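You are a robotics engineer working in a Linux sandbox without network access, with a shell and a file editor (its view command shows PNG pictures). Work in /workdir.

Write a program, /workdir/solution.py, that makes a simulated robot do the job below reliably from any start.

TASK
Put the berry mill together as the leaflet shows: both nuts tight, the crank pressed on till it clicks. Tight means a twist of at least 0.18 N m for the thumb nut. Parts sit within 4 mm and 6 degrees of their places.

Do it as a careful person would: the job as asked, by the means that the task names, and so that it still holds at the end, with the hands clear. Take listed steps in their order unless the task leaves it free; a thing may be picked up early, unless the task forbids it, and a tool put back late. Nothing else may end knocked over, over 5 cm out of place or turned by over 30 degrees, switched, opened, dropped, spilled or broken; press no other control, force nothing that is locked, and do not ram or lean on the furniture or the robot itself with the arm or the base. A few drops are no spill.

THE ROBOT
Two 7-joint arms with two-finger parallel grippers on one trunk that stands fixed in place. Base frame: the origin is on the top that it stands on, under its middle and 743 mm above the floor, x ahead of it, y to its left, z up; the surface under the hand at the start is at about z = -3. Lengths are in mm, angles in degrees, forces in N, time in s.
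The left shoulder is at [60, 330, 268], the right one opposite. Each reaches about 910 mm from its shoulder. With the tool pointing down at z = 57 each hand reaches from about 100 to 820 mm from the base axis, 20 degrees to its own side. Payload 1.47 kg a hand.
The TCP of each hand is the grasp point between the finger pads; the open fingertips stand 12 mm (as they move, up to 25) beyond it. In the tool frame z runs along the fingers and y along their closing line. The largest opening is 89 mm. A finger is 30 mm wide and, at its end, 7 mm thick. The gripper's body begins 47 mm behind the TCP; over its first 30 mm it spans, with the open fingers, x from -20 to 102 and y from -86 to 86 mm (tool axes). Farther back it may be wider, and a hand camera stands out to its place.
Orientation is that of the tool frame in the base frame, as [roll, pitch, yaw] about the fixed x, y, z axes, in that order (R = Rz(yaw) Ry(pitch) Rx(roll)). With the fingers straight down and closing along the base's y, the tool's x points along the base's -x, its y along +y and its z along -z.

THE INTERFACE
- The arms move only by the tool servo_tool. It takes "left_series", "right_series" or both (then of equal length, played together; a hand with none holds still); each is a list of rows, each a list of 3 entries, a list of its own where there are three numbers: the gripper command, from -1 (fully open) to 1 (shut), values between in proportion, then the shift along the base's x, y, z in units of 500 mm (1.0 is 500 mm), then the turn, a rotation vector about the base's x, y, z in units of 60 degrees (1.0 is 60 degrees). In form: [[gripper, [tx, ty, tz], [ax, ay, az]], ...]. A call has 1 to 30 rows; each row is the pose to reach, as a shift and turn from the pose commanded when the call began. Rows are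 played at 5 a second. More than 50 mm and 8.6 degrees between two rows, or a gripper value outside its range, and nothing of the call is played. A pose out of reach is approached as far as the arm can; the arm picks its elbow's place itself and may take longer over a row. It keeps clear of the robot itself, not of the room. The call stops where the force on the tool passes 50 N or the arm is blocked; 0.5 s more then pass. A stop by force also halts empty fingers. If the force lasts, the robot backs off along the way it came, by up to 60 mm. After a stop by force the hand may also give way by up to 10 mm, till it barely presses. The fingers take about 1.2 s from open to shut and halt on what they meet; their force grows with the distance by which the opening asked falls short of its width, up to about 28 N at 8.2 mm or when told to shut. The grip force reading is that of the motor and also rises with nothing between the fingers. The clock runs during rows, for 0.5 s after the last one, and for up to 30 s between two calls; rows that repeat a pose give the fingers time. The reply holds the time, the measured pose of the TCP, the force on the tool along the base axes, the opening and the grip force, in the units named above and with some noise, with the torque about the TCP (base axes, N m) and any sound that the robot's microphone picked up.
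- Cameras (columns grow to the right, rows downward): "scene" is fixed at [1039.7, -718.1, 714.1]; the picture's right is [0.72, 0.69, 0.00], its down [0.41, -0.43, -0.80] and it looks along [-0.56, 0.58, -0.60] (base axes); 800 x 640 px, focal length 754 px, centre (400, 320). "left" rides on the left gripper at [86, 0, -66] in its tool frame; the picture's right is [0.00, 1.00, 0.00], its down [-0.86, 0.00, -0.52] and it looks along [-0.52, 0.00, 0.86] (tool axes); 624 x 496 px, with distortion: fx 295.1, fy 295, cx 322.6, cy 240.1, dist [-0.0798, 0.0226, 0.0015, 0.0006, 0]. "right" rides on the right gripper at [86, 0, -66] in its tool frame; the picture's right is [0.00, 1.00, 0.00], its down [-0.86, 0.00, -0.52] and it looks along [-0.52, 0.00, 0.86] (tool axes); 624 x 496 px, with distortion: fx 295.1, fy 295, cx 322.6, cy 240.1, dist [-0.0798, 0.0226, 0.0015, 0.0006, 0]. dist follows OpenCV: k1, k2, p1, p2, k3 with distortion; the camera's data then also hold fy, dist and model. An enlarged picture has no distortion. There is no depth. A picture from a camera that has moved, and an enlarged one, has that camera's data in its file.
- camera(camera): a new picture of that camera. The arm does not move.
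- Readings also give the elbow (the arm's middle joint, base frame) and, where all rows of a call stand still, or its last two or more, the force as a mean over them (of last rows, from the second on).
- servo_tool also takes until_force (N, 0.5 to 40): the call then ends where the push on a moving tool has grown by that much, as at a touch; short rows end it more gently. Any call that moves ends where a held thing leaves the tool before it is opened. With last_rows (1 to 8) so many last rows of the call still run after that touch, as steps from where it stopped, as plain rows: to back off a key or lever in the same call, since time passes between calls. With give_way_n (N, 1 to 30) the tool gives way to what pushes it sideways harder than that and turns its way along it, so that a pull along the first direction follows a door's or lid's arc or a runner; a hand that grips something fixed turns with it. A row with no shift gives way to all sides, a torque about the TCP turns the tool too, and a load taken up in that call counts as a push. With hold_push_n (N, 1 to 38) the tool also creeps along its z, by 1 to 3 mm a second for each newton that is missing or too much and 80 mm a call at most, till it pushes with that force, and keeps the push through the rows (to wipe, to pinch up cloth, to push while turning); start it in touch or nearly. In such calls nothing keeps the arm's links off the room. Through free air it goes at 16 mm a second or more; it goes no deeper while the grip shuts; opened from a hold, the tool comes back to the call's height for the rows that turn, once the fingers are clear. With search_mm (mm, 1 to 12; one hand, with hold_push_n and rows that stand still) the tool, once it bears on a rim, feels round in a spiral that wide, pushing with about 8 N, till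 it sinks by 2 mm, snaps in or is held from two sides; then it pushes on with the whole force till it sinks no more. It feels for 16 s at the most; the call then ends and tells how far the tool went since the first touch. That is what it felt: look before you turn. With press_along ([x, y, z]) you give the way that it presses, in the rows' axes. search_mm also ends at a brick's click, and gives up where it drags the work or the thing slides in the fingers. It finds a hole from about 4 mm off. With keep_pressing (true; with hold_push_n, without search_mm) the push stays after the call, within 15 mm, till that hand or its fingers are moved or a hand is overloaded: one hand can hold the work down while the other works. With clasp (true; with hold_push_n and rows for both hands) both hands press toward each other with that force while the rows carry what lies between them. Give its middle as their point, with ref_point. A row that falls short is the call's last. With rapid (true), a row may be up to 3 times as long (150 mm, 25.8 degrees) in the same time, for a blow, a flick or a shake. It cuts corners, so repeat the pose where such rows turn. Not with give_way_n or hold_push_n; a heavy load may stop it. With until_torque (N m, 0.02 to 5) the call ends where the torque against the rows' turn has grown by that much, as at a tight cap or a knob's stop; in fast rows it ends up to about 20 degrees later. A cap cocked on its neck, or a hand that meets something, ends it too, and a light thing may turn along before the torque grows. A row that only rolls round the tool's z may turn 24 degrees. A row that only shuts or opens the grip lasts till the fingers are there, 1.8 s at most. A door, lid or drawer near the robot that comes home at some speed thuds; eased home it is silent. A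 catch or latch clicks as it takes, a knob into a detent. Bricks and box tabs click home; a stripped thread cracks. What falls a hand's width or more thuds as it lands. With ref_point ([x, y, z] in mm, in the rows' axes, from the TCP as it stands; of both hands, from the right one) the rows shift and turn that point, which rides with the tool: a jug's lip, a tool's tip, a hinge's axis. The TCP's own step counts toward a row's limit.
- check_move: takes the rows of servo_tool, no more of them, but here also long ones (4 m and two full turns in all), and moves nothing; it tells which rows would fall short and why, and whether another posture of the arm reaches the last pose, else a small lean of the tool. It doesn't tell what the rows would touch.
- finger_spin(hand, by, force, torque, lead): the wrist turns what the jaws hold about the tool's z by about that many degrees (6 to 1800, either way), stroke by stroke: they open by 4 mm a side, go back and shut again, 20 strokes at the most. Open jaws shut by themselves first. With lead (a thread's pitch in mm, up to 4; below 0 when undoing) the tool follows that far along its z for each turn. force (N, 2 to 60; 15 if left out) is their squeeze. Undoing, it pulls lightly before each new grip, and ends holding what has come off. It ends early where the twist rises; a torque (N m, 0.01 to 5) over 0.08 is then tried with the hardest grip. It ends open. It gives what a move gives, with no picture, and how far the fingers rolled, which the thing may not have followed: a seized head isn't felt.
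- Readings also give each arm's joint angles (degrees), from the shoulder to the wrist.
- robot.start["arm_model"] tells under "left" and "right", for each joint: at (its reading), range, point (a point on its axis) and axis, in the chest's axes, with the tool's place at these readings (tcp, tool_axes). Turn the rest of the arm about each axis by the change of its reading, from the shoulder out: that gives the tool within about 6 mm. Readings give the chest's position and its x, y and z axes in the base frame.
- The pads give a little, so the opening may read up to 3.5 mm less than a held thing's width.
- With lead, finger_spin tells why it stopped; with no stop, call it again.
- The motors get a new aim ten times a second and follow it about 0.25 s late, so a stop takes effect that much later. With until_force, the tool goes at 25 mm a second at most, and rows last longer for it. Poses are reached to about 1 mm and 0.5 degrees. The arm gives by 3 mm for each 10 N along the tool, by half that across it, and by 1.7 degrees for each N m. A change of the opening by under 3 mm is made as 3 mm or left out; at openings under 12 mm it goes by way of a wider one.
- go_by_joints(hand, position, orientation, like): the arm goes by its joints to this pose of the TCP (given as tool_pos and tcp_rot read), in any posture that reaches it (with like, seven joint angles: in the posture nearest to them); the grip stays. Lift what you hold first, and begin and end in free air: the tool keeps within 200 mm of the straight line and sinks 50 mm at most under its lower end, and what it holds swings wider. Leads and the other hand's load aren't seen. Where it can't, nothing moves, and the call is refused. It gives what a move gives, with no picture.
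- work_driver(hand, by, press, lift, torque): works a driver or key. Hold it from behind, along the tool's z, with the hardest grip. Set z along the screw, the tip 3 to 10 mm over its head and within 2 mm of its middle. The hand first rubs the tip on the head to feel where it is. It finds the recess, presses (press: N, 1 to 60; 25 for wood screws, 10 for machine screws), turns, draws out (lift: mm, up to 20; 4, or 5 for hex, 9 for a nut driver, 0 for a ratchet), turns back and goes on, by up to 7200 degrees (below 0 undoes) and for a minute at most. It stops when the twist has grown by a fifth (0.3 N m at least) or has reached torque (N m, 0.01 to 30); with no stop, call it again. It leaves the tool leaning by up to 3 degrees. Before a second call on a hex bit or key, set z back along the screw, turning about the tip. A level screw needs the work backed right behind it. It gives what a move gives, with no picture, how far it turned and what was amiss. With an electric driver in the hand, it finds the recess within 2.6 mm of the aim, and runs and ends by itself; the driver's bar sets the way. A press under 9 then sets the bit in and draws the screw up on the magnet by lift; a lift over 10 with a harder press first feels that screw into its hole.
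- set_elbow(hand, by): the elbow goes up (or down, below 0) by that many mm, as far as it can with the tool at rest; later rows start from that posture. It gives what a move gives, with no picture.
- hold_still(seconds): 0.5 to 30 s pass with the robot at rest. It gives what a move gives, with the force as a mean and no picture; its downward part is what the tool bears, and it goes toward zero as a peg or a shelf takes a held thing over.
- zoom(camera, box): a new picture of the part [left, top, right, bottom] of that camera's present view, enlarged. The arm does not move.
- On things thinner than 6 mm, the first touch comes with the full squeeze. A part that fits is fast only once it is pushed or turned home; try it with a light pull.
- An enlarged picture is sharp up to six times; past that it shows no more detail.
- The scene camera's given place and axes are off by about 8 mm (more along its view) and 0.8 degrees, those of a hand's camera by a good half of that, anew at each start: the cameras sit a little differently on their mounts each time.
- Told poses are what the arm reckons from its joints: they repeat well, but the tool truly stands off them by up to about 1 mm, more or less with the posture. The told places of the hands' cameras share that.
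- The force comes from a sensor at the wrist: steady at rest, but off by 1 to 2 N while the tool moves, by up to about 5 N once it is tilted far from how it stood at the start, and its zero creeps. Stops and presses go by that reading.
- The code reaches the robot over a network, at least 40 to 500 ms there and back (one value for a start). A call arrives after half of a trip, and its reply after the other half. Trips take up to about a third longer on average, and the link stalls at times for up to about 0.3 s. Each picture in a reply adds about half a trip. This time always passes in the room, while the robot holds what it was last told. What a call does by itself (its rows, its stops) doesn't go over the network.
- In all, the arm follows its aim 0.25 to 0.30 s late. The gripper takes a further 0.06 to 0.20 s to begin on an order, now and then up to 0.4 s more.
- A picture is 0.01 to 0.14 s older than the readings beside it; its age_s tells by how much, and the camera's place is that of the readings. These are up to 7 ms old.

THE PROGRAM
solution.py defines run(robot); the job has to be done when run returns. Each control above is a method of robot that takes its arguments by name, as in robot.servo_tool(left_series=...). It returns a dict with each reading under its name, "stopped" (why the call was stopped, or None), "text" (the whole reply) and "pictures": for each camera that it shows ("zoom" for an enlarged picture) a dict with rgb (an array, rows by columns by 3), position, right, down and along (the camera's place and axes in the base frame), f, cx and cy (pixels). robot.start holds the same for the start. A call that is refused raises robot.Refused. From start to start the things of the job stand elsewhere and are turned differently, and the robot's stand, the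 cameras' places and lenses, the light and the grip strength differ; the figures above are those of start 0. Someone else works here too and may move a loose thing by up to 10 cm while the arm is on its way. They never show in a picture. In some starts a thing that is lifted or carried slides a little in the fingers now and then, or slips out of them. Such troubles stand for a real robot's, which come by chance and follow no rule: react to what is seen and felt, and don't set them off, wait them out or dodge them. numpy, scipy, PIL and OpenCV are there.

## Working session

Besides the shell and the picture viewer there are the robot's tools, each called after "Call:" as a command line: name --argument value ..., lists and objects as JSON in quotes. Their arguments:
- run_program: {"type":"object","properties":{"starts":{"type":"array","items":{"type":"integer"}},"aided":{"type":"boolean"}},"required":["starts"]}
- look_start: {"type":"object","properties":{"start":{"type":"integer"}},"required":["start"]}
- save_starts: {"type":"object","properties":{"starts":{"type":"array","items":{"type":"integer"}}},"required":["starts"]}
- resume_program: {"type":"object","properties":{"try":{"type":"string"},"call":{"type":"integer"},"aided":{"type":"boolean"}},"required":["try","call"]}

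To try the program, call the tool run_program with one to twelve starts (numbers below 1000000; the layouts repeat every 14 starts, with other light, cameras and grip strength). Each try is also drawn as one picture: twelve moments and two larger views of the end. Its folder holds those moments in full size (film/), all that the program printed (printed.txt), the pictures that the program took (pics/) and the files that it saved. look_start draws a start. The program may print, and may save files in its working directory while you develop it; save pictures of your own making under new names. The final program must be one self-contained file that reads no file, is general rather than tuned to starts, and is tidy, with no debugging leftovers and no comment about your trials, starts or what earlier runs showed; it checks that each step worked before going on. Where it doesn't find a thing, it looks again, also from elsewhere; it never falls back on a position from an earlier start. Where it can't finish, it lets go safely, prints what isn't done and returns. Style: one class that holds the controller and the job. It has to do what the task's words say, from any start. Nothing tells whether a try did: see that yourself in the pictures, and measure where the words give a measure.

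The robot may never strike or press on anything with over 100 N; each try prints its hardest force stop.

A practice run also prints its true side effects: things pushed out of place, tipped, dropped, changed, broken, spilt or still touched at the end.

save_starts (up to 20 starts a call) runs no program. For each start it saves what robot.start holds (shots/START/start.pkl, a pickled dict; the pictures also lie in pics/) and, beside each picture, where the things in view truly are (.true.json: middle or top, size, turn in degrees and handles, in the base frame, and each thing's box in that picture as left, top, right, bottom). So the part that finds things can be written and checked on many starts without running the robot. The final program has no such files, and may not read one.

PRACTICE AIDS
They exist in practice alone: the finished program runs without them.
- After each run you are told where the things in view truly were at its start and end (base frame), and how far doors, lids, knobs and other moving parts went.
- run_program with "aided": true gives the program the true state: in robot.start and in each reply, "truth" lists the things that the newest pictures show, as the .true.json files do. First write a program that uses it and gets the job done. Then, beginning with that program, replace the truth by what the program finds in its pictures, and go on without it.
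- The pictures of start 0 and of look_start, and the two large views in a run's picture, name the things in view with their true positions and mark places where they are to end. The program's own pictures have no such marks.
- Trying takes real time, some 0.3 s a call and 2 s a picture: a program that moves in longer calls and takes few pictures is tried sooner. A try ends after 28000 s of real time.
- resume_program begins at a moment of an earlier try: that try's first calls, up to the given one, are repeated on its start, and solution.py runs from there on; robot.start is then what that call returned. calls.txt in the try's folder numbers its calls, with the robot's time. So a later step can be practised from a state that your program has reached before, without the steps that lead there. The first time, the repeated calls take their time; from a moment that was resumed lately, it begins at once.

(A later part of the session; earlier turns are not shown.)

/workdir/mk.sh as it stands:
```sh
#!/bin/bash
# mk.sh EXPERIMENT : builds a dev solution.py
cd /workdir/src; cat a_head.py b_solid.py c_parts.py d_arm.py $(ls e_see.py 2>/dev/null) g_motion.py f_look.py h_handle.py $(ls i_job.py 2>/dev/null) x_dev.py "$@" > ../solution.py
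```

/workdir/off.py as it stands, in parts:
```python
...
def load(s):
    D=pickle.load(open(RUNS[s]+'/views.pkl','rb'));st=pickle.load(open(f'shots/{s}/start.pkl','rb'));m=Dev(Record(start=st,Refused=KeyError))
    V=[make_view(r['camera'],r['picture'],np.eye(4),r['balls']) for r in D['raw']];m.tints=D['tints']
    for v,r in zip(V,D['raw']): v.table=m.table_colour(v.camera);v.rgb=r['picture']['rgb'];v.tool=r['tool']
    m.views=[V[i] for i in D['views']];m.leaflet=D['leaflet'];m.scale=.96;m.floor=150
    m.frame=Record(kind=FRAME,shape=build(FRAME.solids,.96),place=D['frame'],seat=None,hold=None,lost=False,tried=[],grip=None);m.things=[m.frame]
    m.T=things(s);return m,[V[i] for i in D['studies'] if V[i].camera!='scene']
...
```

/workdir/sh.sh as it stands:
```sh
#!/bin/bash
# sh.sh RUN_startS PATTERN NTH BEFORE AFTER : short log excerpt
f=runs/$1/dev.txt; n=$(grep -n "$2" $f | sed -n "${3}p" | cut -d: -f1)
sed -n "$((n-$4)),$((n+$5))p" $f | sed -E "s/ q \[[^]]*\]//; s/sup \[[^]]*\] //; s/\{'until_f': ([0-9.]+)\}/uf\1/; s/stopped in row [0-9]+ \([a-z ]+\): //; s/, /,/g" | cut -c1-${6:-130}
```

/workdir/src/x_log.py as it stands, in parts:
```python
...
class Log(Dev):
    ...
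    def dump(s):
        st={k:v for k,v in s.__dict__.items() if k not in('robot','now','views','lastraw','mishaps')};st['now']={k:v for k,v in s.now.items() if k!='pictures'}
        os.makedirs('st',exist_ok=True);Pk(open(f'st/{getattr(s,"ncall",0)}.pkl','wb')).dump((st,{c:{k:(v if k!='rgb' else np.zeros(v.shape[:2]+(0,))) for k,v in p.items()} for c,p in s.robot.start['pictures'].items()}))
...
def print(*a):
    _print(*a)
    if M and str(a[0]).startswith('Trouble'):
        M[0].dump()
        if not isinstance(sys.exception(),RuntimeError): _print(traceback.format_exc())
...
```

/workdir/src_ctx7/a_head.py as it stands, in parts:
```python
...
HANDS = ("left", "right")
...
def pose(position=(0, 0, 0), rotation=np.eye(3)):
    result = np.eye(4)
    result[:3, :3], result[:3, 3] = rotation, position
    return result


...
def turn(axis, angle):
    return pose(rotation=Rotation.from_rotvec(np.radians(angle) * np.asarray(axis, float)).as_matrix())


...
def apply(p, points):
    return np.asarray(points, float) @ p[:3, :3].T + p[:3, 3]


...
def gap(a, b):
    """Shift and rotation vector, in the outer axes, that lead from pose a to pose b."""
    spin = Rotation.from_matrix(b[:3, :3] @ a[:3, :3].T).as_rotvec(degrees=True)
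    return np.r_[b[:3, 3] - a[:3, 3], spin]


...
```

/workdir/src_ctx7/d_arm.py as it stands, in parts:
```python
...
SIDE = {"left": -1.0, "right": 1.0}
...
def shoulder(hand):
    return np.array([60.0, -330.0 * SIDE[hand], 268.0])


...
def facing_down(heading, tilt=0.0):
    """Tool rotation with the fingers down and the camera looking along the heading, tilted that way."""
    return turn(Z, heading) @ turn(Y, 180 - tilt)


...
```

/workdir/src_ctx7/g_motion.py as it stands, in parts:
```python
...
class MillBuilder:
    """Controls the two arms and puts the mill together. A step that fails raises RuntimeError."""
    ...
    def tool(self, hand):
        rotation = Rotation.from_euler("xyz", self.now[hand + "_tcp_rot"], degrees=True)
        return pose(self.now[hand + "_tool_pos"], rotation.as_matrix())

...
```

```bash
cd /workdir && export OMP_NUM_THREADS=1 OPENBLAS_NUM_THREADS=1 && sed -n 1,42p src/d_arm.py; grep -A12 "^def column" src/d_arm.py; ./sh.sh 029_start0 "cannot get at" 1 8 0; grep -B12 "not between" runs/029_start5/dev.txt | grep -E "^begin|until_f" | cut -c1-110 | sed 's/F \[.*\] w/ /'
```

```text
# -------------------------------------------------------------------- arms

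SIDE = {"left": -1.0, "right": 1.0}
LINKS = np.array([(0, 0, 0), (0, 0, 0), (0, 0, 293), (52.5, 0, 0), (-77.5, 0, 342.5), (0, 0, 0), (-76, 0, 97)])
TOOL_LENGTH = 149.8
WRIST, FULL_STRETCH = 247.0, 722.0  # the wrist lies so far behind the TCP, and at most so far from the shoulder
LOWEST = np.array([-167.0, -108, -167, 30, -167, -86, -167])
HIGHEST = np.array([167.0, 110, 167, 174, 167, 168, 167])
JOINT_WEIGHTS = np.array([1.0, 1.0, 0.7, 0.7, 0.4, 0.4, 0.2])
WIDEST = 89.0
CAMERA_MOUNT = pose((86, 0, -66), np.array([[0, -0.8552, -0.5183], [1, 0, 0], [0, -0.5183, 0.8552]]))
# The right arm's links as capsules (link, one end, other end, radius); the left is its mirror image.
CAPSULES = [
    (0, (0, -15, 0), (0, 80, 0), 53), (1, (0, 85, 0), (0, 75, 125), 49), (1, (0, 60, 130), (0, 0, 135), 51),
    (1, (0, 0, 170), (0, 0, 210), 48), (2, (15, 5, -50), (52, 15, 0), 49), (2, (52, -25, 0), (52, -62, 0), 47),
    (3, (-20, -65, 20), (-77, -65, 85), 44), (3, (-77, -30, 88), (-77, 0, 90), 45),
    (3, (-77, 0, 125), (-77, 0, 200), 44), (4, (0, -30, -110), (0, -60, -75), 36),
    (4, (0, -60, -40), (0, -58, 0), 39), (5, (0, -20, 0), (0, 15, 0), 45), (5, (-40, 0, 10), (-76, 0, 0), 45),
    (5, (-76, 0, 30), (-76, 0, 55), 43)]


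def beads(a, b, radius, spacing=35):
    """Balls (x, y, z, radius) strung from a to b."""
    count = int(np.ceil(np.linalg.norm(np.subtract(a, b)) / spacing)) + 1
    return np.c_[np.linspace(a, b, count), np.full(count, radius)]


ARM_BALLS = np.vstack([beads(a, b, radius) for _, a, b, radius in CAPSULES])
ARM_LINKS = np.concatenate([[link] * len(beads(a, b, radius)) for link, a, b, radius in CAPSULES])


def other(hand):
    return HANDS[1 - HANDS.index(hand)]


def shoulder(hand):
    return np.array([60.0, -330.0 * SIDE[hand], 268.0])


def column(hand):
    return beads(shoulder(hand) * (1, 1, 0.15), shoulder(hand) * (1, 1, 0.85), 53)

def column(hand):
    return beads(shoulder(hand) * (1, 1, 0.15), shoulder(hand) * (1, 1, 0.85), 53)


def fingertip(width):
    """How far the fingertips stand beyond the TCP at an opening."""
    return np.sqrt(56.0 ** 2 - (width / 2 - 7.5) ** 2) - 30.0


def hand_balls(width):
    """The gripper at an opening, as balls in the tool frame."""
    tip, pad = fingertip(width), width / 2
    knuckle = [np.interp(width, (0, 44, WIDEST), values) for values in ((44, 64, 77), (-43, -51, -68))]
 . 547 servo {'hold_pu': 3}  r [384.7,118.9,157.0] F [3.5,-1.3,2.6] w 23.1  
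 . 548 servo   r [384.7,119.0,157.0] F [3.1,-1.5,2.7] w 23.1  
 . 549 servo uf3.0 STOP r [384.6,119.0,157.0] F [0.4,2.0,0.3] w 23.1  ['touch']
 . 550 servo uf3.0 STOP r [384.7,119.0,157.0] F [-0.2,1.0,0.6] w 23.1  ['touch']
thread True
 . 551 servo   r [384.7,119.0,157.0] F [-0.6,0.5,0.7] w 39.9  
 . 552 servo   r [385.0,119.3,217.8] F [-0.5,0.9,0.7] w 39.9  
== fit nut | call 552 t 986.0 real 1220 sim 1038 cpu 160 MB 345
Trouble: the hands cannot get at the nut or its seat.
begin right cost 5.0 open 83 z [-0.34 -0.05 -0.94]
 . 346 servo {'until_f': 8}  r [159.7, 248.6, 83.2]   82.8 q [72, 38, 3, 88, 19, 64, 56]  
begin right cost 4.7 open 83 z [-0.34 -0.05 -0.94]
 . 363 servo {'until_f': 8}  r [160.2, 248.9, 86.5]   83.6 q [72, 38, 3, 88, 18, 64, 56]  
begin right cost 5.4 open 83 z [-0.34 -0.05 -0.94]
 . 380 servo {'until_f': 8}  r [160.5, 248.6, 83.4]   82.8 q [71, 38, 3, 88, 19, 64, 56]  
begin right cost 5.4 open 83 z [-0.34 -0.05 -0.94]
 . 399 servo {'until_f': 8}  r [159.9, 249.3, 83.4]   83.1 q [72, 38, 3, 87, 19, 64, 56]  
begin right cost 6.1 open 83 z [-0.34 -0.05 -0.94]
 . 418 servo {'until_f': 8}  r [160.1, 248.8, 83.7]   83.1 q [72, 38, 3, 88, 19, 64, 56]  
begin right cost 6.1 open 83 z [-0.34 -0.05 -0.94]
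 . 437 servo {'until_f': 8}  r [160.3, 249.5, 85.7]   83.6 q [71, 38, 3, 88, 18, 64, 56]  
begin right cost 6.7 open 83 z [-0.34 -0.05 -0.94]
 . 454 servo {'until_f': 8}  r [160.4, 248.8, 84.5]   83.6 q [72, 38, 3, 88, 19, 64, 56]  
begin right cost 6.8 open 83 z [-0.34 -0.05 -0.94]
 . 471 servo {'until_f': 8}  r [160.1, 248.8, 84.3]   83.1 q [72, 38, 3, 88, 19, 64, 56]  
```

```bash
cd /workdir && grep -A8 "^def facing_down" src/d_arm.py; cat > src/x12.py <<'E'
def run(robot):
    m=MillBuilder(robot);out=[];h='right';T0=m.tool(h)
    for col,z,direction,heading,tilt in itertools.product(HANDS,(25,110),(-50,),range(0,360,45),(0,35,-25)):
        d=apply(turn(Z,direction*-SIDE[col]),X);c=shoulder(col)*(1,1,0)+z*Z
        P=[pose(c+d*r)@facing_down(heading,tilt) for r in np.arange(280,69,-7.5)]
        rows=[[-0.8,(g[:3]/500).tolist(),(g[3:]/60).tolist()] for g in (gap(T0,p) for p in P)]
        r=robot.check_move(right_series=rows);out.append((col,z,heading,tilt,P,r['text']))
    pickle.dump(out,open('probe.pkl','wb'))
E
./mk.sh x12.py
```

```text
def facing_down(heading, tilt=0.0):
    """Tool rotation with the fingers down and the camera looking along the heading, tilted that way."""
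    return turn(Z, heading) @ turn(Y, 180 - tilt)


def looking_at(target, distance, heading, dip):
    """The tool pose whose camera sees the target in its middle, `dip` degrees below level."""
    tool = facing_down(heading, 58.8 - dip)
    camera = tool @ CAMERA_MOUNT
```

Call:
run_program --starts '[0]' --aided true

```text
start 0: the program ran to its end; ended at 15 s after 96 calls; force stops 0; side effects: none; picture: runs/030_start0/film.png
truly, at the start (base frame, mm): mill frame middle [406.0, 66.0, 64.0], turned -68.0 degrees; juice pan middle [608.0, -76.0, 14.0], turned 23.0 degrees; long-shafted roller middle [179.0, -105.0, 22.0], turned -105.0 degrees; short-shafted roller middle [183.0, -36.0, 22.0], turned -105.0 degrees; bearing cap middle [406.0, -130.0, 10.0], turned 32.0 degrees; bearing cap middle [146.0, 101.0, 10.0], turned -63.0 degrees; wooden hopper middle [829.0, -193.0, 39.0], turned -172.0 degrees; thumb nut middle [47.0, 246.0, 5.0], turned -119.0 degrees; thumb nut middle [201.0, 201.0, 5.0], turned 113.0 degrees; crank middle [664.0, 87.0, 8.0], turned -1.0 degrees; leaflet middle [368.0, 331.0, 130.0], turned -4.0 degrees
truly, at the end (base frame, mm): mill frame middle [406.0, 66.0, 64.0], turned -68.0 degrees; juice pan middle [608.0, -76.0, 14.0], turned 23.0 degrees; long-shafted roller middle [179.0, -105.0, 22.0], turned -105.0 degrees; short-shafted roller middle [183.0, -36.0, 22.0], turned -105.0 degrees; bearing cap middle [406.0, -130.0, 10.0], turned 32.0 degrees; bearing cap middle [146.0, 101.0, 10.0], turned -63.0 degrees; wooden hopper middle [829.0, -193.0, 39.0], turned -172.0 degrees; thumb nut middle [47.0, 246.0, 5.0], turned -119.0 degrees; thumb nut middle [201.0, 201.0, 5.0], turned 113.0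 degrees; crank middle [664.0, 87.0, 8.0], turned -1.0 degrees; leaflet middle [368.0, 331.0, 130.0], turned -4.0 degrees
```

```bash
cd /workdir && ./mk.sh x_log.py; python3 - <<'E'
import pickle,glob,re,collections
o=pickle.load(open(sorted(glob.glob('runs/*/probe.pkl'))[-1],'rb'))
c=collections.Counter(re.sub(r'-?[\d.]+','#',x[5])[:420] for x in o)
for k,v in c.most_common(5): print(v,k)
print(o[0][5][:700])
E
```

```text
10 right hand would fall short: row #, #, #, #, #, #, #, #, #, #, #, #, #, #, #, #, #, #, #, #, #, #, #, #, #, #, #, #, # (row #: the arm would meet the other arm; short by # mm and # degrees; no clear posture reaches the last pose from here)
10 right hand would fall short: row #, #, #, #, #, #, #, #, #, #, #, #, #, #, #, #, #, #, #, #, #, #, #, #, #, #, #, #, # (row #: joint #, # at its end (# is at the shoulder); short by # mm and # degrees; no clear posture reaches the last pose from here)
7 right hand would fall short: row #, #, #, #, #, #, #, #, # (row #: the arm would meet the robot's body; short by # mm and # degrees; no clear posture reaches the last pose from here)
6 right hand would fall short: row #, #, #, #, #, #, # (row #: the arm would meet the robot's body; short by # mm and # degrees; no clear posture reaches the last pose from here)
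6 right hand would fall short: row #, #, #, #, #, #, #, #, #, #, #, #, #, #, # (row #: the arm would meet the robot's body; short by # mm and # degrees; no clear posture reaches the last pose from here)
right hand would fall short: row 21, 22, 23, 24, 25, 26, 27, 28, 29 (row 21: the arm would meet the robot's body; short by 7.0 mm and 0.0 degrees; no clear posture reaches the last pose from here)
```

```bash
cd /workdir && wc -l src/*.py && cat src/d_arm.py && cat src/g_motion.py
```

```text
    24 src/_x.py
    83 src/a_head.py
   119 src/b_solid.py
   164 src/c_parts.py
   233 src/d_arm.py
    35 src/e1.py
   405 src/e_see.py
   394 src/f_look.py
   293 src/g_motion.py
   260 src/h_handle.py
   299 src/i_job.py
     1 src/x0.py
    43 src/x1.py
    15 src/x10.py
     3 src/x11.py
     8 src/x12.py
    17 src/x2.py
    32 src/x3.py
    21 src/x4.py
    23 src/x5.py
    28 src/x6.py
    14 src/x7.py
    22 src/x8.py
     5 src/x9.py
    13 src/x_chaos.py
    62 src/x_dev.py
    19 src/x_exp.py
   105 src/x_log.py
    43 src/xb.py
    47 src/xk.py
     4 src/z_run.py
  2834 total
# -------------------------------------------------------------------- arms

SIDE = {"left": -1.0, "right": 1.0}
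LINKS = np.array([(0, 0, 0), (0, 0, 0), (0, 0, 293), (52.5, 0, 0), (-77.5, 0, 342.5), (0, 0, 0), (-76, 0, 97)])
TOOL_LENGTH = 149.8
WRIST, FULL_STRETCH = 247.0, 722.0  # the wrist lies so far behind the TCP, and at most so far from the shoulder
LOWEST = np.array([-167.0, -108, -167, 30, -167, -86, -167])
HIGHEST = np.array([167.0, 110, 167, 174, 167, 168, 167])
JOINT_WEIGHTS = np.array([1.0, 1.0, 0.7, 0.7, 0.4, 0.4, 0.2])
WIDEST = 89.0
CAMERA_MOUNT = pose((86, 0, -66), np.array([[0, -0.8552, -0.5183], [1, 0, 0], [0, -0.5183, 0.8552]]))
# The right arm's links as capsules (link, one end, other end, radius); the left is its mirror image.
CAPSULES = [
    (0, (0, -15, 0), (0, 80, 0), 53), (1, (0, 85, 0), (0, 75, 125), 49), (1, (0, 60, 130), (0, 0, 135), 51),
    (1, (0, 0, 170), (0, 0, 210), 48), (2, (15, 5, -50), (52, 15, 0), 49), (2, (52, -25, 0), (52, -62, 0), 47),
    (3, (-20, -65, 20), (-77, -65, 85), 44), (3, (-77, -30, 88), (-77, 0, 90), 45),
    (3, (-77, 0, 125), (-77, 0, 200), 44), (4, (0, -30, -110), (0, -60, -75), 36),
    (4, (0, -60, -40), (0, -58, 0), 39), (5, (0, -20, 0), (0, 15, 0), 45), (5, (-40, 0, 10), (-76, 0, 0), 45),
    (5, (-76, 0, 30), (-76, 0, 55), 43)]


def beads(a, b, radius, spacing=35):
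    """Balls (x, y, z, radius) strung from a to b."""
    count = int(np.ceil(np.linalg.norm(np.subtract(a, b)) / spacing)) + 1
    return np.c_[np.linspace(a, b, count), np.full(count, radius)]


ARM_BALLS = np.vstack([beads(a, b, radius) for _, a, b, radius in CAPSULES])
ARM_LINKS = np.concatenate([[link] * len(beads(a, b, radius)) for link, a, b, radius in CAPSULES])


def other(hand):
    return HANDS[1 - HANDS.index(hand)]


def shoulder(hand):
    return np.array([60.0, -330.0 * SIDE[hand], 268.0])


def column(hand):
    return beads(shoulder(hand) * (1, 1, 0.15), shoulder(hand) * (1, 1, 0.85), 53)


def fingertip(width):
    """How far the fingertips stand beyond the TCP at an opening."""
    return np.sqrt(56.0 ** 2 - (width / 2 - 7.5) ** 2) - 30.0


def hand_balls(width):
    """The gripper at an opening, as balls in the tool frame."""
    tip, pad = fingertip(width), width / 2
    knuckle = [np.interp(width, (0, 44, WIDEST), values) for values in ((44, 64, 77), (-43, -51, -68))]
    half = [(x, pad + 3.5, tip - 3.5, 3.5) for x in (-12.5, -4, 4, 12.5)]
    half += [(x, pad + 7, tip - back, 7) for x in (-9, 9) for back in (15, 27, 39)]
    half += [(x, pad + 12, tip - 46, 9) for x in (-6, 6)]
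    half += [(0, pad + 24, tip - 57, 9), (0, *knuckle, 9)]
    half += [(x, y, -60, 14) for x in (-12, 12) for y in (12, 38)]
    half += [(0, 23, -92, 31), (0, 16, -130, 38), (0, 44, -169, 13), (-44, 6, -94, 17), (-44, 6, -112, 17)]
    centre = [(0, 0, -166, 41), (94, 0, -84, 21), (72, 0, -100, 9), (55, 0, -112, 9)]
    return np.vstack([half, np.array(half) * (1, -1, 1, 1), centre])


def link_frames(hand, joints):
    """Rotations (n, 7, 3, 3) and origins (n, 7, 3) of the links for n postures."""
    angles = np.radians(np.atleast_2d(joints))
    rotations, origins = np.empty((len(angles), 7, 3, 3)), np.empty((len(angles), 7, 3))
    rotation, origin = np.tile(np.eye(3), (len(angles), 1, 1)), shoulder(hand)
    for i in range(7):
        origin = origin + rotation @ LINKS[i]
        a, b, angle = (2, 0, angles[:, i]) if i % 2 else (0, 1, angles[:, i] * SIDE[hand])
        cos, sin = np.cos(angle)[:, None], np.sin(angle)[:, None]
        rotation[:, :, a], rotation[:, :, b] = (cos * rotation[:, :, a] + sin * rotation[:, :, b],
                                                cos * rotation[:, :, b] - sin * rotation[:, :, a])
        rotations[:, i], origins[:, i] = rotation, origin
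    return rotations, origins


def tool_of(rotations, origins):
    tools = np.tile(np.eye(4), (len(origins), 1, 1))
    tools[:, :3, :3] = rotations[:, 6] * (-1, -1, 1)
    tools[:, :3, 3] = origins[:, 6] + TOOL_LENGTH * rotations[:, 6, :, 2]
    return tools


def forward(hand, joints):
    return tool_of(*link_frames(hand, joints))


def arm_centres(hand, rotations, origins):
    local = ARM_BALLS[:, :3] * (1, SIDE[hand], 1)
    return np.einsum("nbij,bj->nbi", rotations[:, ARM_LINKS], local) + origins[:, ARM_LINKS]


def carried(tools, balls):
    """Centres (n, balls, 3) of tool-frame balls at n tool poses."""
    return balls[:, :3] @ tools[:, :3, :3].transpose(0, 2, 1) + tools[:, None, :3, 3]


def lowest(tools, balls):
    return (carried(tools, balls)[..., 2] - balls[:, 3]).min(1)


def solve_joints(hand, tools, joints, rounds=25, wrap_wrist=False):
    """Damped least squares from the given postures to the tool poses; returns postures and success."""
    joints = np.array(joints, float)
    done, active = np.zeros(len(joints), bool), np.arange(len(joints))
    for _ in range(rounds):
        rotations, origins = link_frames(hand, joints[active])
        now, goal = tool_of(rotations, origins), tools[active]
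        spin = Rotation.from_matrix(goal[:, :3, :3] @ now[:, :3, :3].transpose(0, 2, 1)).as_rotvec()
        error = np.c_[goal[:, :3, 3] - now[:, :3, 3], 250 * spin]
        there = np.linalg.norm(error, axis=1) < 0.3
        done[active[there]] = True
        if there.all():
            break
        axes = np.stack([rotations[:, i, :, 1] if i % 2 else rotations[:, i, :, 2] * SIDE[hand]
                         for i in range(7)], 1)
        rates = np.concatenate([np.cross(axes, now[:, None, :3, 3] - origins), 250 * axes], 2)[~there]
        active, error = active[~there], error[~there]
        normal = rates.transpose(0, 2, 1) @ rates + 60 * np.eye(6)
        step = np.degrees(rates @ np.linalg.solve(normal, error[..., None]))[..., 0]
        ahead = joints[active] + step / np.maximum(1, np.abs(step).max(1, keepdims=True) / 25)
        if wrap_wrist:
            ahead[:, 6] = wrap(ahead[:, 6])
        joints[active] = np.clip(ahead, LOWEST, HIGHEST)
    return joints, done


def seed_postures(hand, tools, swivels):
    """Rough elbow-up postures (tools x swivels, 7) to start the solver from."""
    wrist = tools[:, :3, 3] - WRIST * tools[:, :3, 2] - shoulder(hand)
    heading = np.degrees(np.arctan2(wrist[:, 1], wrist[:, 0])) * SIDE[hand]
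    out = np.maximum(np.hypot(wrist[:, 0], wrist[:, 1]) - 70, 60)
    span = np.clip(np.hypot(out, wrist[:, 2]), 200, 640)
    elbow = np.degrees(np.arccos((span ** 2 - 297.7 ** 2 - 351.2 ** 2) / (2 * 297.7 * 351.2))) + 22.9
    lift = np.degrees(np.arctan2(out, wrist[:, 2])
                      - np.arccos((297.7 ** 2 + span ** 2 - 351.2 ** 2) / (2 * 297.7 * span))) - 10.2
    seeds = np.zeros((len(tools), len(swivels), 7))
    seeds[..., 0], seeds[..., 2] = heading[:, None] + swivels, -np.asarray(swivels)
    seeds[..., 1], seeds[..., 3] = lift[:, None], elbow[:, None]
    seeds = seeds.reshape(-1, 7)
    rest = (link_frames(hand, seeds)[0][:, 3].transpose(0, 2, 1)
            @ (np.repeat(tools[:, :3, :3], len(swivels), 0) * (-1, -1, 1)))
    seeds[:, 4] = np.degrees(np.arctan2(rest[:, 1, 2], rest[:, 0, 2])) * SIDE[hand]
    seeds[:, 5] = np.degrees(np.arccos(np.clip(rest[:, 2, 2], -1, 1)))
    seeds[:, 6] = np.degrees(np.arctan2(rest[:, 2, 1], -rest[:, 2, 0])) * SIDE[hand]
    folded = np.abs(seeds[:, 4]) > 120
    seeds[folded, 4:] = wrap(seeds[folded, 4:] * (1, -1, 1) + (180, 0, 180))
    return np.clip(seeds, LOWEST, HIGHEST)


def legs(hand, start, goal):
    """Postures that cut a joint move into pieces in which the tool keeps near a straight line and
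    makes less than half a turn."""
    if np.abs(goal - start).max() < 0.5:
        return []
    tools = forward(hand, np.linspace(start, goal, 9))
    places = tools[:, :3, 3]
    if (np.linalg.norm(places - np.linspace(places[0], places[-1], 9), axis=1).max() < 110
            and places[:, 2].min() > min(places[0, 2], places[-1, 2]) - 25
            and sum(apart(a, b)[1] for a, b in zip(tools, tools[1:])) < 160):
        return [goal]
    return legs(hand, start, (start + goal) / 2) + legs(hand, (start + goal) / 2, goal)


def escapes(hand, postures, count, random):
    """Postures in which the tool stands somewhere above or ahead of where it does in the given ones."""
    seeds = np.repeat(postures, count, axis=0)
    if not count:
        return seeds
    tools = forward(hand, seeds)
    tools[:, :3, 3] += random.uniform((-40, -120, 0), (220, 120, 260), (len(seeds), 3)) * random.random((len(seeds), 1))
    found, solved = solve_joints(hand, tools, seeds)
    return found[solved]


def shortest_path(nodes, links, free):
    """The shortest way from the first posture to the second, or None. Those two are linked to all the others,
    and each other to so many of its nearest; free(postures) tells where the arm may be."""
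    lengths = np.linalg.norm((nodes[:, None] - nodes) * JOINT_WEIGHTS, axis=2)
    linked = lengths.argsort(1).argsort(1) <= links
    linked[:2] = True
    a, b = np.nonzero(np.triu(linked | linked.T, 1))
    for parts in 2 ** np.arange(1, 9):
        shares = np.arange(1, parts, 2)[:, None] / parts
        coarse = np.flatnonzero(np.abs((nodes[a] - nodes[b]) * JOINT_WEIGHTS).sum(1) > 2 * parts)
        good = np.ones(len(a), bool)
        for some in np.array_split(coarse, len(coarse) * parts // 800 + 1) if len(coarse) else ():
            tests = nodes[a[some], None] * shares + nodes[b[some], None] * (1 - shares)
            good[some] = free(tests.reshape(-1, 7)).reshape(len(some), -1).all(1)
        a, b = a[good], b[good]
    graph = np.zeros_like(lengths)
    graph[a, b] = lengths[a, b] + 6
    before, path = csgraph.dijkstra(graph, directed=False, indices=0, return_predecessors=True)[1], [1]
    while path[-1] > 0:
        path.append(before[path[-1]])
    return nodes[path[::-1]] if path[-1] == 0 else None


def awkwardness(joints):
    """A cost that grows near joint ends and singular postures and with a swivelled elbow."""
    to_end = np.minimum(joints - LOWEST, HIGHEST - joints)
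    near_end = np.clip(1 - to_end / (15, 15, 15, 15, 15, 15, 25), 0, 1) ** 2
    straight_wrist = np.clip(1 - np.abs(joints[..., 5]) / 25, 0, 1)
    return (2 * near_end.sum(-1) + 2 * straight_wrist + (joints[..., 2] / 110) ** 2
            + (joints[..., 4] / 110) ** 2 + (joints[..., 6] / 240) ** 2 + (joints[..., 5] < 0))


def fixtures(table):
    """The table top, the arms' foot plates and the pole between the arms, as bodies."""
    solids = [box((-3000, 3000), (-3000, 3000), (table - 200, table), TABLE)]
    feet = [solid for y in (-330, 330) for solid in (
        box((-7, 127), (y - 67, y + 67), (table, 4), ROBOT), rod(2, (60, y), 65, 0, 16, ROBOT, 12),
        box((-45, 60), (y - 32, y + 32), (15, 75), ROBOT))]
    stand = [rod(2, (0, 0), 50, table, 48, ROBOT, 12), rod(2, (0, 0), 36, 48, 75, ROBOT, 12),
             box((-112, 52), (-29, 29), (72, 92), ROBOT)]
    pole = build([rod(2, (0, 0), 28, -10, 620, ROBOT, 8), box((-70, 70), (-80, 80), (600, 760), ROBOT)])
    return [(build(group), np.eye(4)) for group in (solids, feet[:3], feet[3:], stand)] + [
        (pole, shift(z=90) @ turn(Y, -13.7))]


def facing_down(heading, tilt=0.0):
    """Tool rotation with the fingers down and the camera looking along the heading, tilted that way."""
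    return turn(Z, heading) @ turn(Y, 180 - tilt)


def looking_at(target, distance, heading, dip):
    """The tool pose whose camera sees the target in its middle, `dip` degrees below level."""
    tool = facing_down(heading, 58.8 - dip)
    camera = tool @ CAMERA_MOUNT
    return moved(tool, np.asarray(target, float) - distance * camera[:3, 2] - camera[:3, 3])


# -------------------------------------------------------------------- job

CAMERAS = (*HANDS, "scene")
SWIVELS = (0, 35, -35, 70, -70)
ARM_MARGIN = 12.0
MOST_ROWS = 30
HARDEST = 5.5  # the cost of a step beyond which the frame is better moved
NUT_TORQUE = 0.3  # N m, well over the 0.18 that counts as tight
OVERVIEWS = [(150, -170), (450, -330), (720, -150)]
FURTHER_OVERVIEWS = [(600, -560), (200, -580), (450, -30), (20, -120), (900, -200)]
STEEP_DIPS, LOW_DIPS = (70, 55, 40), (55, 70, 40)  # angles below level to look at, the liked one first
SURE, FAIRLY_SURE, STILL_THERE = 0.55, 0.4, 0.3  # how well edges and colours have to suit a thing
SLIPS = [turn(Y, angle) for angle in (0, 6, -6, 13, -13)] + [shift(x=6), shift(x=-6), shift(z=6)]


def cheapest(ways):
    return sorted(ways, key=lambda way: way.cost)


def solid(things):
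    return [(thing.shape, thing.place) for thing in things]


class MillBuilder:
    """Controls the two arms and puts the mill together. A step that fails raises RuntimeError."""

    def __init__(self, robot):
        self.robot, self.now = robot, dict(robot.start)
        self.mishaps = (RuntimeError, ValueError, robot.Refused)
        self.opening = {hand: self.width(hand) for hand in HANDS}
        self.aim = {hand: self.tool(hand) for hand in HANDS}
        self.load = {hand: None for hand in HANDS}
        self.rest, self.first_figure = {}, np.vstack([self.figure(hand) for hand in HANDS])
        self.things, self.room = [], []
        self.table, self.scale = 0.0, USUAL_SCALE
        self.frame = self.outline = self.leaflet = self.wall = None
        self.views, self.floor = [], 285.0
        self.mounts = {camera: np.eye(4) for camera in CAMERAS}
        self.tints = {camera: [] for camera in CAMERAS}
        self.way_out = {hand: [] for hand in HANDS}
        self.heard, self.keep_clear = [], []
        self.random = np.random.default_rng(0)

    # ---------------------------------------------------------- readings

    def call(self, control, **arguments):
        reply = getattr(self.robot, control)(**arguments)
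        self.now.update(reply)
        self.heard += [line for line in reply["text"].splitlines() if line.startswith("heard")]
        for hand, thing in self.load.items():
            if thing:
                thing.place = self.tool(hand) @ thing.hold
                if "left the tool" in (reply.get("stopped") or ""):
                    self.aim[hand] = self.tool(hand)
                    self.feel_hold(hand)
                    raise RuntimeError(f"the {thing.kind.name} slid in the fingers")
        return reply

    def feel_hold(self, hand):
        """Breaks off if the fingers have closed too far to be holding their part."""
        thing = self.load[hand]
        if self.width(hand) < max(thing.grip.width * self.scale - 6, 0.3):
            self.miss(thing, "has slipped out of the fingers")

    def miss(self, thing, how):
        """Notes that a thing has to be looked for again, first on what is beneath it, and breaks off the step."""
        self.load = {hand: None if load is thing else load for hand, load in self.load.items()}
        middle = apply(thing.place, thing.shape.middle)
        ground = middle[2] - cast(self.bodies(thing), middle, -Z[None])[0][0]
        thing.place = moved(thing.place, min(max(ground, self.table) - bottom(thing.shape, thing.place), 0) * Z)
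        thing.lost = True
        raise RuntimeError(f"the {thing.kind.name} {how}")

    def tool(self, hand):
        rotation = Rotation.from_euler("xyz", self.now[hand + "_tcp_rot"], degrees=True)
        return pose(self.now[hand + "_tool_pos"], rotation.as_matrix())

    def joints(self, hand):
        return np.array(self.now[hand + "_joint angles"])

    def width(self, hand):
        return self.now[hand + "_grip_width"]

    def force(self, hand):
        return np.array(self.now[hand + "_force"])

    def unloaded(self, hand):
        """Where the tool would stand if nothing pushed it."""
        tool = self.tool(hand)
        return tool @ pose(-(self.force(hand) @ tool[:3, :3]) * (0.15, 0.15, 0.3))

    # -------------------------------------------------- what is in the way

    def bodies(self, *without):
        """The room and the things in it, but for those named and those in the hands."""
        return self.room + solid(thing for thing in self.things if thing not in (*without, *self.load.values()))

    def scenery(self, *without):
        """What may hide something in a picture."""
        return self.room[1:] + solid(thing for thing in self.things if thing not in without and not thing.lost)

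    def mill(self):
        """The frame and the parts that sit in it."""
        return [thing for thing in self.things if thing.seat is not None]

    def loose(self):
        return [thing for thing in self.things if thing.seat is None and thing.kind.seats]

    def gear(self, hand):
        """The gripper and what it holds, as balls in the tool frame."""
        balls, load = hand_balls(self.width(hand)), self.load[hand]
        if load:
            points = apply(load.hold, skin(load.shape))
            balls = np.vstack([balls, np.c_[points, np.full(len(points), 2.0)]])
        return balls

    def figure(self, hand, joints=None, loaded=True):
        """An arm with its column and gripper, as balls in the base frame."""
        frames = link_frames(hand, self.joints(hand) if joints is None else joints)
        gear = self.gear(hand) if loaded else hand_balls(self.width(hand))
        tool = self.tool(hand)[None] if joints is None else tool_of(*frames)
        return np.vstack([column(hand), np.c_[arm_centres(hand, *frames)[0], ARM_BALLS[:, 3]],
                          np.c_[carried(tool, gear)[0], gear[:, 3]]])

    def arm_gaps(self, hand, joints, bodies, partner, gear=None):
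        """For each posture, how much room the arm has to spare; with `gear`, the gripper too."""
        frames = link_frames(hand, joints)
        arm, radii = arm_centres(hand, *frames), ARM_BALLS[:, 3]
        balls = hand_balls(WIDEST) if gear is None else gear
        ends, own, fore = carried(tool_of(*frames), balls), column(hand), ARM_LINKS >= 3
        gaps = [body_gaps(arm[:, ARM_LINKS > 0], radii[ARM_LINKS > 0], bodies) - ARM_MARGIN,
                ball_gaps(arm, radii, partner[:, :3], partner[:, 3]) - ARM_MARGIN,
                ball_gaps(ends, balls[:, 3], partner[:, :3], partner[:, 3]) - ARM_MARGIN,
                ball_gaps(ends, balls[:, 3], own[:, :3], own[:, 3]),
                ball_gaps(arm[:, fore], radii[fore], own[:, :3], own[:, 3]) - ARM_MARGIN,
                ball_gaps(ends, balls[:, 3], arm[:, ARM_LINKS < 4], radii[ARM_LINKS < 4]) - ARM_MARGIN,
                ball_gaps(arm[:, ARM_LINKS > 3], radii[ARM_LINKS > 3],
                          arm[:, ARM_LINKS < 2], radii[ARM_LINKS < 2]) - ARM_MARGIN]
        if gear is not None:
            gaps.append(body_gaps(ends, balls[:, 3], bodies))
        return np.min(gaps, axis=0)

    def postures(self, hand, chains, bodies, partner=None):
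        """For chains of tool poses (n, steps, 4, 4): costs (inf where none fits) and the postures along them."""
        partner = self.figure(other(hand), self.rest.get(other(hand))) if partner is None else partner
        tools = np.repeat(chains, len(SWIVELS), axis=0)
        found, costs = np.zeros((*tools.shape[:2], 7)), np.zeros(len(tools))
        alive = np.arange(len(tools))
        joints = seed_postures(hand, chains[:, 0], SWIVELS) if len(tools) else None
        for step in range(tools.shape[1]):
            if len(alive):
                joints, solved = solve_joints(hand, tools[alive, step], joints, wrap_wrist=step == 0)
                alive, joints = alive[solved], joints[solved]
            if len(alive):
                gaps = self.arm_gaps(hand, joints, bodies, partner)
                costs[alive] = np.maximum(costs[alive], awkwardness(joints) + 2 * np.clip(1 - gaps / 28, 0, 1))
                found[alive, step] = joints
                alive, joints = alive[gaps > 0], joints[gaps > 0]
        costs = np.where(np.isin(np.arange(len(tools)), alive), costs, np.inf).reshape(-1, len(SWIVELS))
        best = np.arange(len(chains)) * len(SWIVELS) + costs.argmin(1)
        return costs.min(1), found[best]

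    # ------------------------------------------------------------ moving

    def glide(self, hand, *poses, speed=120.0, wait=1, **options):
        """Moves the tool along straight lines at about `speed` mm a second; returns why it was stopped, if it was."""
        command, steps = float(np.clip(1 - 2 * self.opening[hand] / WIDEST, -1, 1)), []
        for last, goal in zip((self.aim[hand], *poses), poses):
            distance, angle = apart(last, goal)
            count = int(max(distance, angle * 6) / (speed / 5)) + 1
            steps += [blend(last, goal, number / count) for number in range(1, count + 1)]
        steps += steps[-1:] * wait
        for first in range(0, len(steps), MOST_ROWS):
            some = steps[first:first + MOST_ROWS]
            rows = [[command, (step[:3] / 500).tolist(), (step[3:] / 60).tolist()]
                    for step in (gap(self.aim[hand], each) for each in some)]
            stopped = self.call("servo_tool", **{hand + "_series": rows}, **options)["stopped"]
            self.aim[hand] = self.unloaded(hand) if stopped or "hold_push_n" in options else some[-1]
            if stopped:
                return stopped
        return None

    def touch(self, hand, goal, speed=25.0, force=3.0):
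        """Moves the tool toward the goal; tells whether it met something, twice in the same place."""
        last = None
        while self.glide(hand, goal, speed=speed if last is None else min(speed, 12), until_force=force):
            if last is not None and apart(last, self.aim[hand])[0] < 1.5:
                return True
            last = self.aim[hand]
        return False

    def set_grip(self, hand, opening):
        if abs(opening - self.opening[hand]) > 0.5:
            self.opening[hand] = float(np.clip(opening, 0, WIDEST))
            self.glide(hand, self.aim[hand], wait=3 + int(abs(self.width(hand) - opening) / 14))

    def route(self, hand, goal):
        """Postures by which the arm gets to the goal posture through free air, or None."""
        start, bodies, gear = self.joints(hand), self.bodies(), self.gear(hand)
        partner = self.figure(other(hand))
        ends = np.array([start, goal])
        need = np.minimum(self.arm_gaps(hand, ends, bodies, partner, gear) - 2, 22)
        upright = forward(hand, ends)[:, 2, 2].max() + (0.2 if self.load[hand] else 1.0)
        floor = min(self.floor, lowest(forward(hand, ends), gear).min()) - 8

        def free(joints):
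            aside = np.linalg.norm((joints[:, None] - ends) * JOINT_WEIGHTS, axis=2)
            wanted = np.minimum((need + 1.5 * aside).min(1), np.maximum(need.min(), 0) + 22).clip(None, 22)
            tools = forward(hand, joints)
            return ((self.arm_gaps(hand, joints, bodies, partner, gear) >= np.minimum(wanted, eager))
                    & (tools[:, 2, 2] <= upright) & (lowest(tools, gear) > floor))

        for count, spread, links, eager in ((0, 0, 0, 22), (50, 14, 0, 22), (120, 25, 5, 12), (300, 45, 8, 4)):
            between = start + self.random.uniform(-0.1, 1.1, (count, 1)).clip(0, 1) * (goal - start)
            between += self.random.normal(0, spread, (count, 7)) * (1, 0.7, 0.7, 0.7, 0.4, 0.5, 1)
            between += self.random.uniform(0, 35, (count, 2)) @ [(0, -1, 0, 0, 0, 1, 0), (0, 0, 0, -1, 0, 1, 0)]
            between = np.vstack([between.clip(LOWEST, HIGHEST), escapes(hand, ends, count // 5, self.random)])
            path = shortest_path(np.vstack([ends, between[free(between)]]) if count else ends, links, free)
            if path is not None:
                return path if len(path) < 4 else shortest_path(np.vstack([ends, path[1:-1]]), len(path), free)
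        return None

    def swing(self, hand, goal):
        """One joint move. Where the robot will not make it, the tool is led along the same way."""
        tool = forward(hand, goal)[0]
        angles = Rotation.from_matrix(tool[:3, :3]).as_euler("xyz", degrees=True)
        try:
            stopped = self.call("go_by_joints", hand=hand, position=tool[:3, 3].tolist(),
                                orientation=angles.tolist(), like=goal.tolist())["stopped"]
            self.aim[hand] = self.tool(hand)
        except self.robot.Refused:
            stopped = self.glide(hand, *forward(hand, np.linspace(self.joints(hand), goal, 7)[1:]), speed=180)
        if stopped:
            raise RuntimeError(f"the {hand} arm was stopped on its way")

    def travel(self, hand, goal, needed=True):
        """Brings the arm to a posture through free air; tells whether there is a way, unless one is needed."""
        self.withdraw(hand)
        for _ in range(3):
            path = self.route(hand, goal)
            if path is None:
                break
            for posture in (end for start, stop in zip(path, path[1:]) for end in legs(hand, start, stop)):
                self.swing(hand, posture)
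                if np.abs(self.joints(hand) - posture).max() > 12:
                    break
            else:
                return True
        there = max(apart(self.tool(hand), forward(hand, goal)[0])) < 5
        if needed and not there:
            raise RuntimeError(f"the {hand} arm finds no free way")
        return there

    def choose_rest(self, hand):
        """A folded posture in which the arm leaves the table to the other one."""
        folds = np.array([(heading, lift, 0, elbow, 0, 180 - elbow - lift, 0) for heading in range(-100, 91, 10)
                          for lift, elbow in ((-50, 150), (-50, 125), (-30, 100), (-20, 80), (-5, 60))], float)
        gaps = self.arm_gaps(hand, folds, self.bodies(), column(other(hand)), hand_balls(WIDEST))
        inward, low = np.clip(folds[:, 0] / 60 + 0.6, 0, 1), np.maximum(620 - forward(hand, folds)[:, 2, 3], 0)
        worth = np.minimum(gaps, 22) - np.abs(folds[:, 0] + 70) / 30 + folds[:, 3] / 20 - inward * low / 30
        worth += np.minimum(-apply(inverse(self.wall), forward(hand, folds)[:, :3, 3])[:, 1], 220) / 15
        self.rest[hand] = folds[worth.argmax()]

    def parked(self, hand):
        return np.abs(self.joints(hand) - self.rest[hand]).max() < 8

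    def make_way_for(self, hand):
        """Parks the other arm."""
        if not self.parked(other(hand)):
            self.travel(other(hand), self.rest[other(hand)])

    def withdraw(self, hand):
        """Leads the tool back into free air by the way that was noted when it went in."""
        poses, self.way_out[hand] = self.way_out[hand], self.way_out[hand][-1:]
        if poses:
            self.glide(hand, *poses, speed=80)
        self.way_out[hand] = []

    def begin(self, ways, alone=True):
        """Brings a hand to the start of the first of the ways that it can get to; returns that way."""
        barred = []
        for way in ways:
            if len(barred) < 5 and all(np.abs(way.joints[0] - each).max() > 25 for each in barred):
                if alone:
                    self.make_way_for(way.hand)
                self.withdraw(way.hand)
                if not self.load[way.hand]:
                    self.set_grip(way.hand, way.opening)
                if self.travel(way.hand, way.joints[0], needed=False):
                    return way
                barred.append(way.joints[0])
        raise RuntimeError("no hand finds a free way to the work")
```

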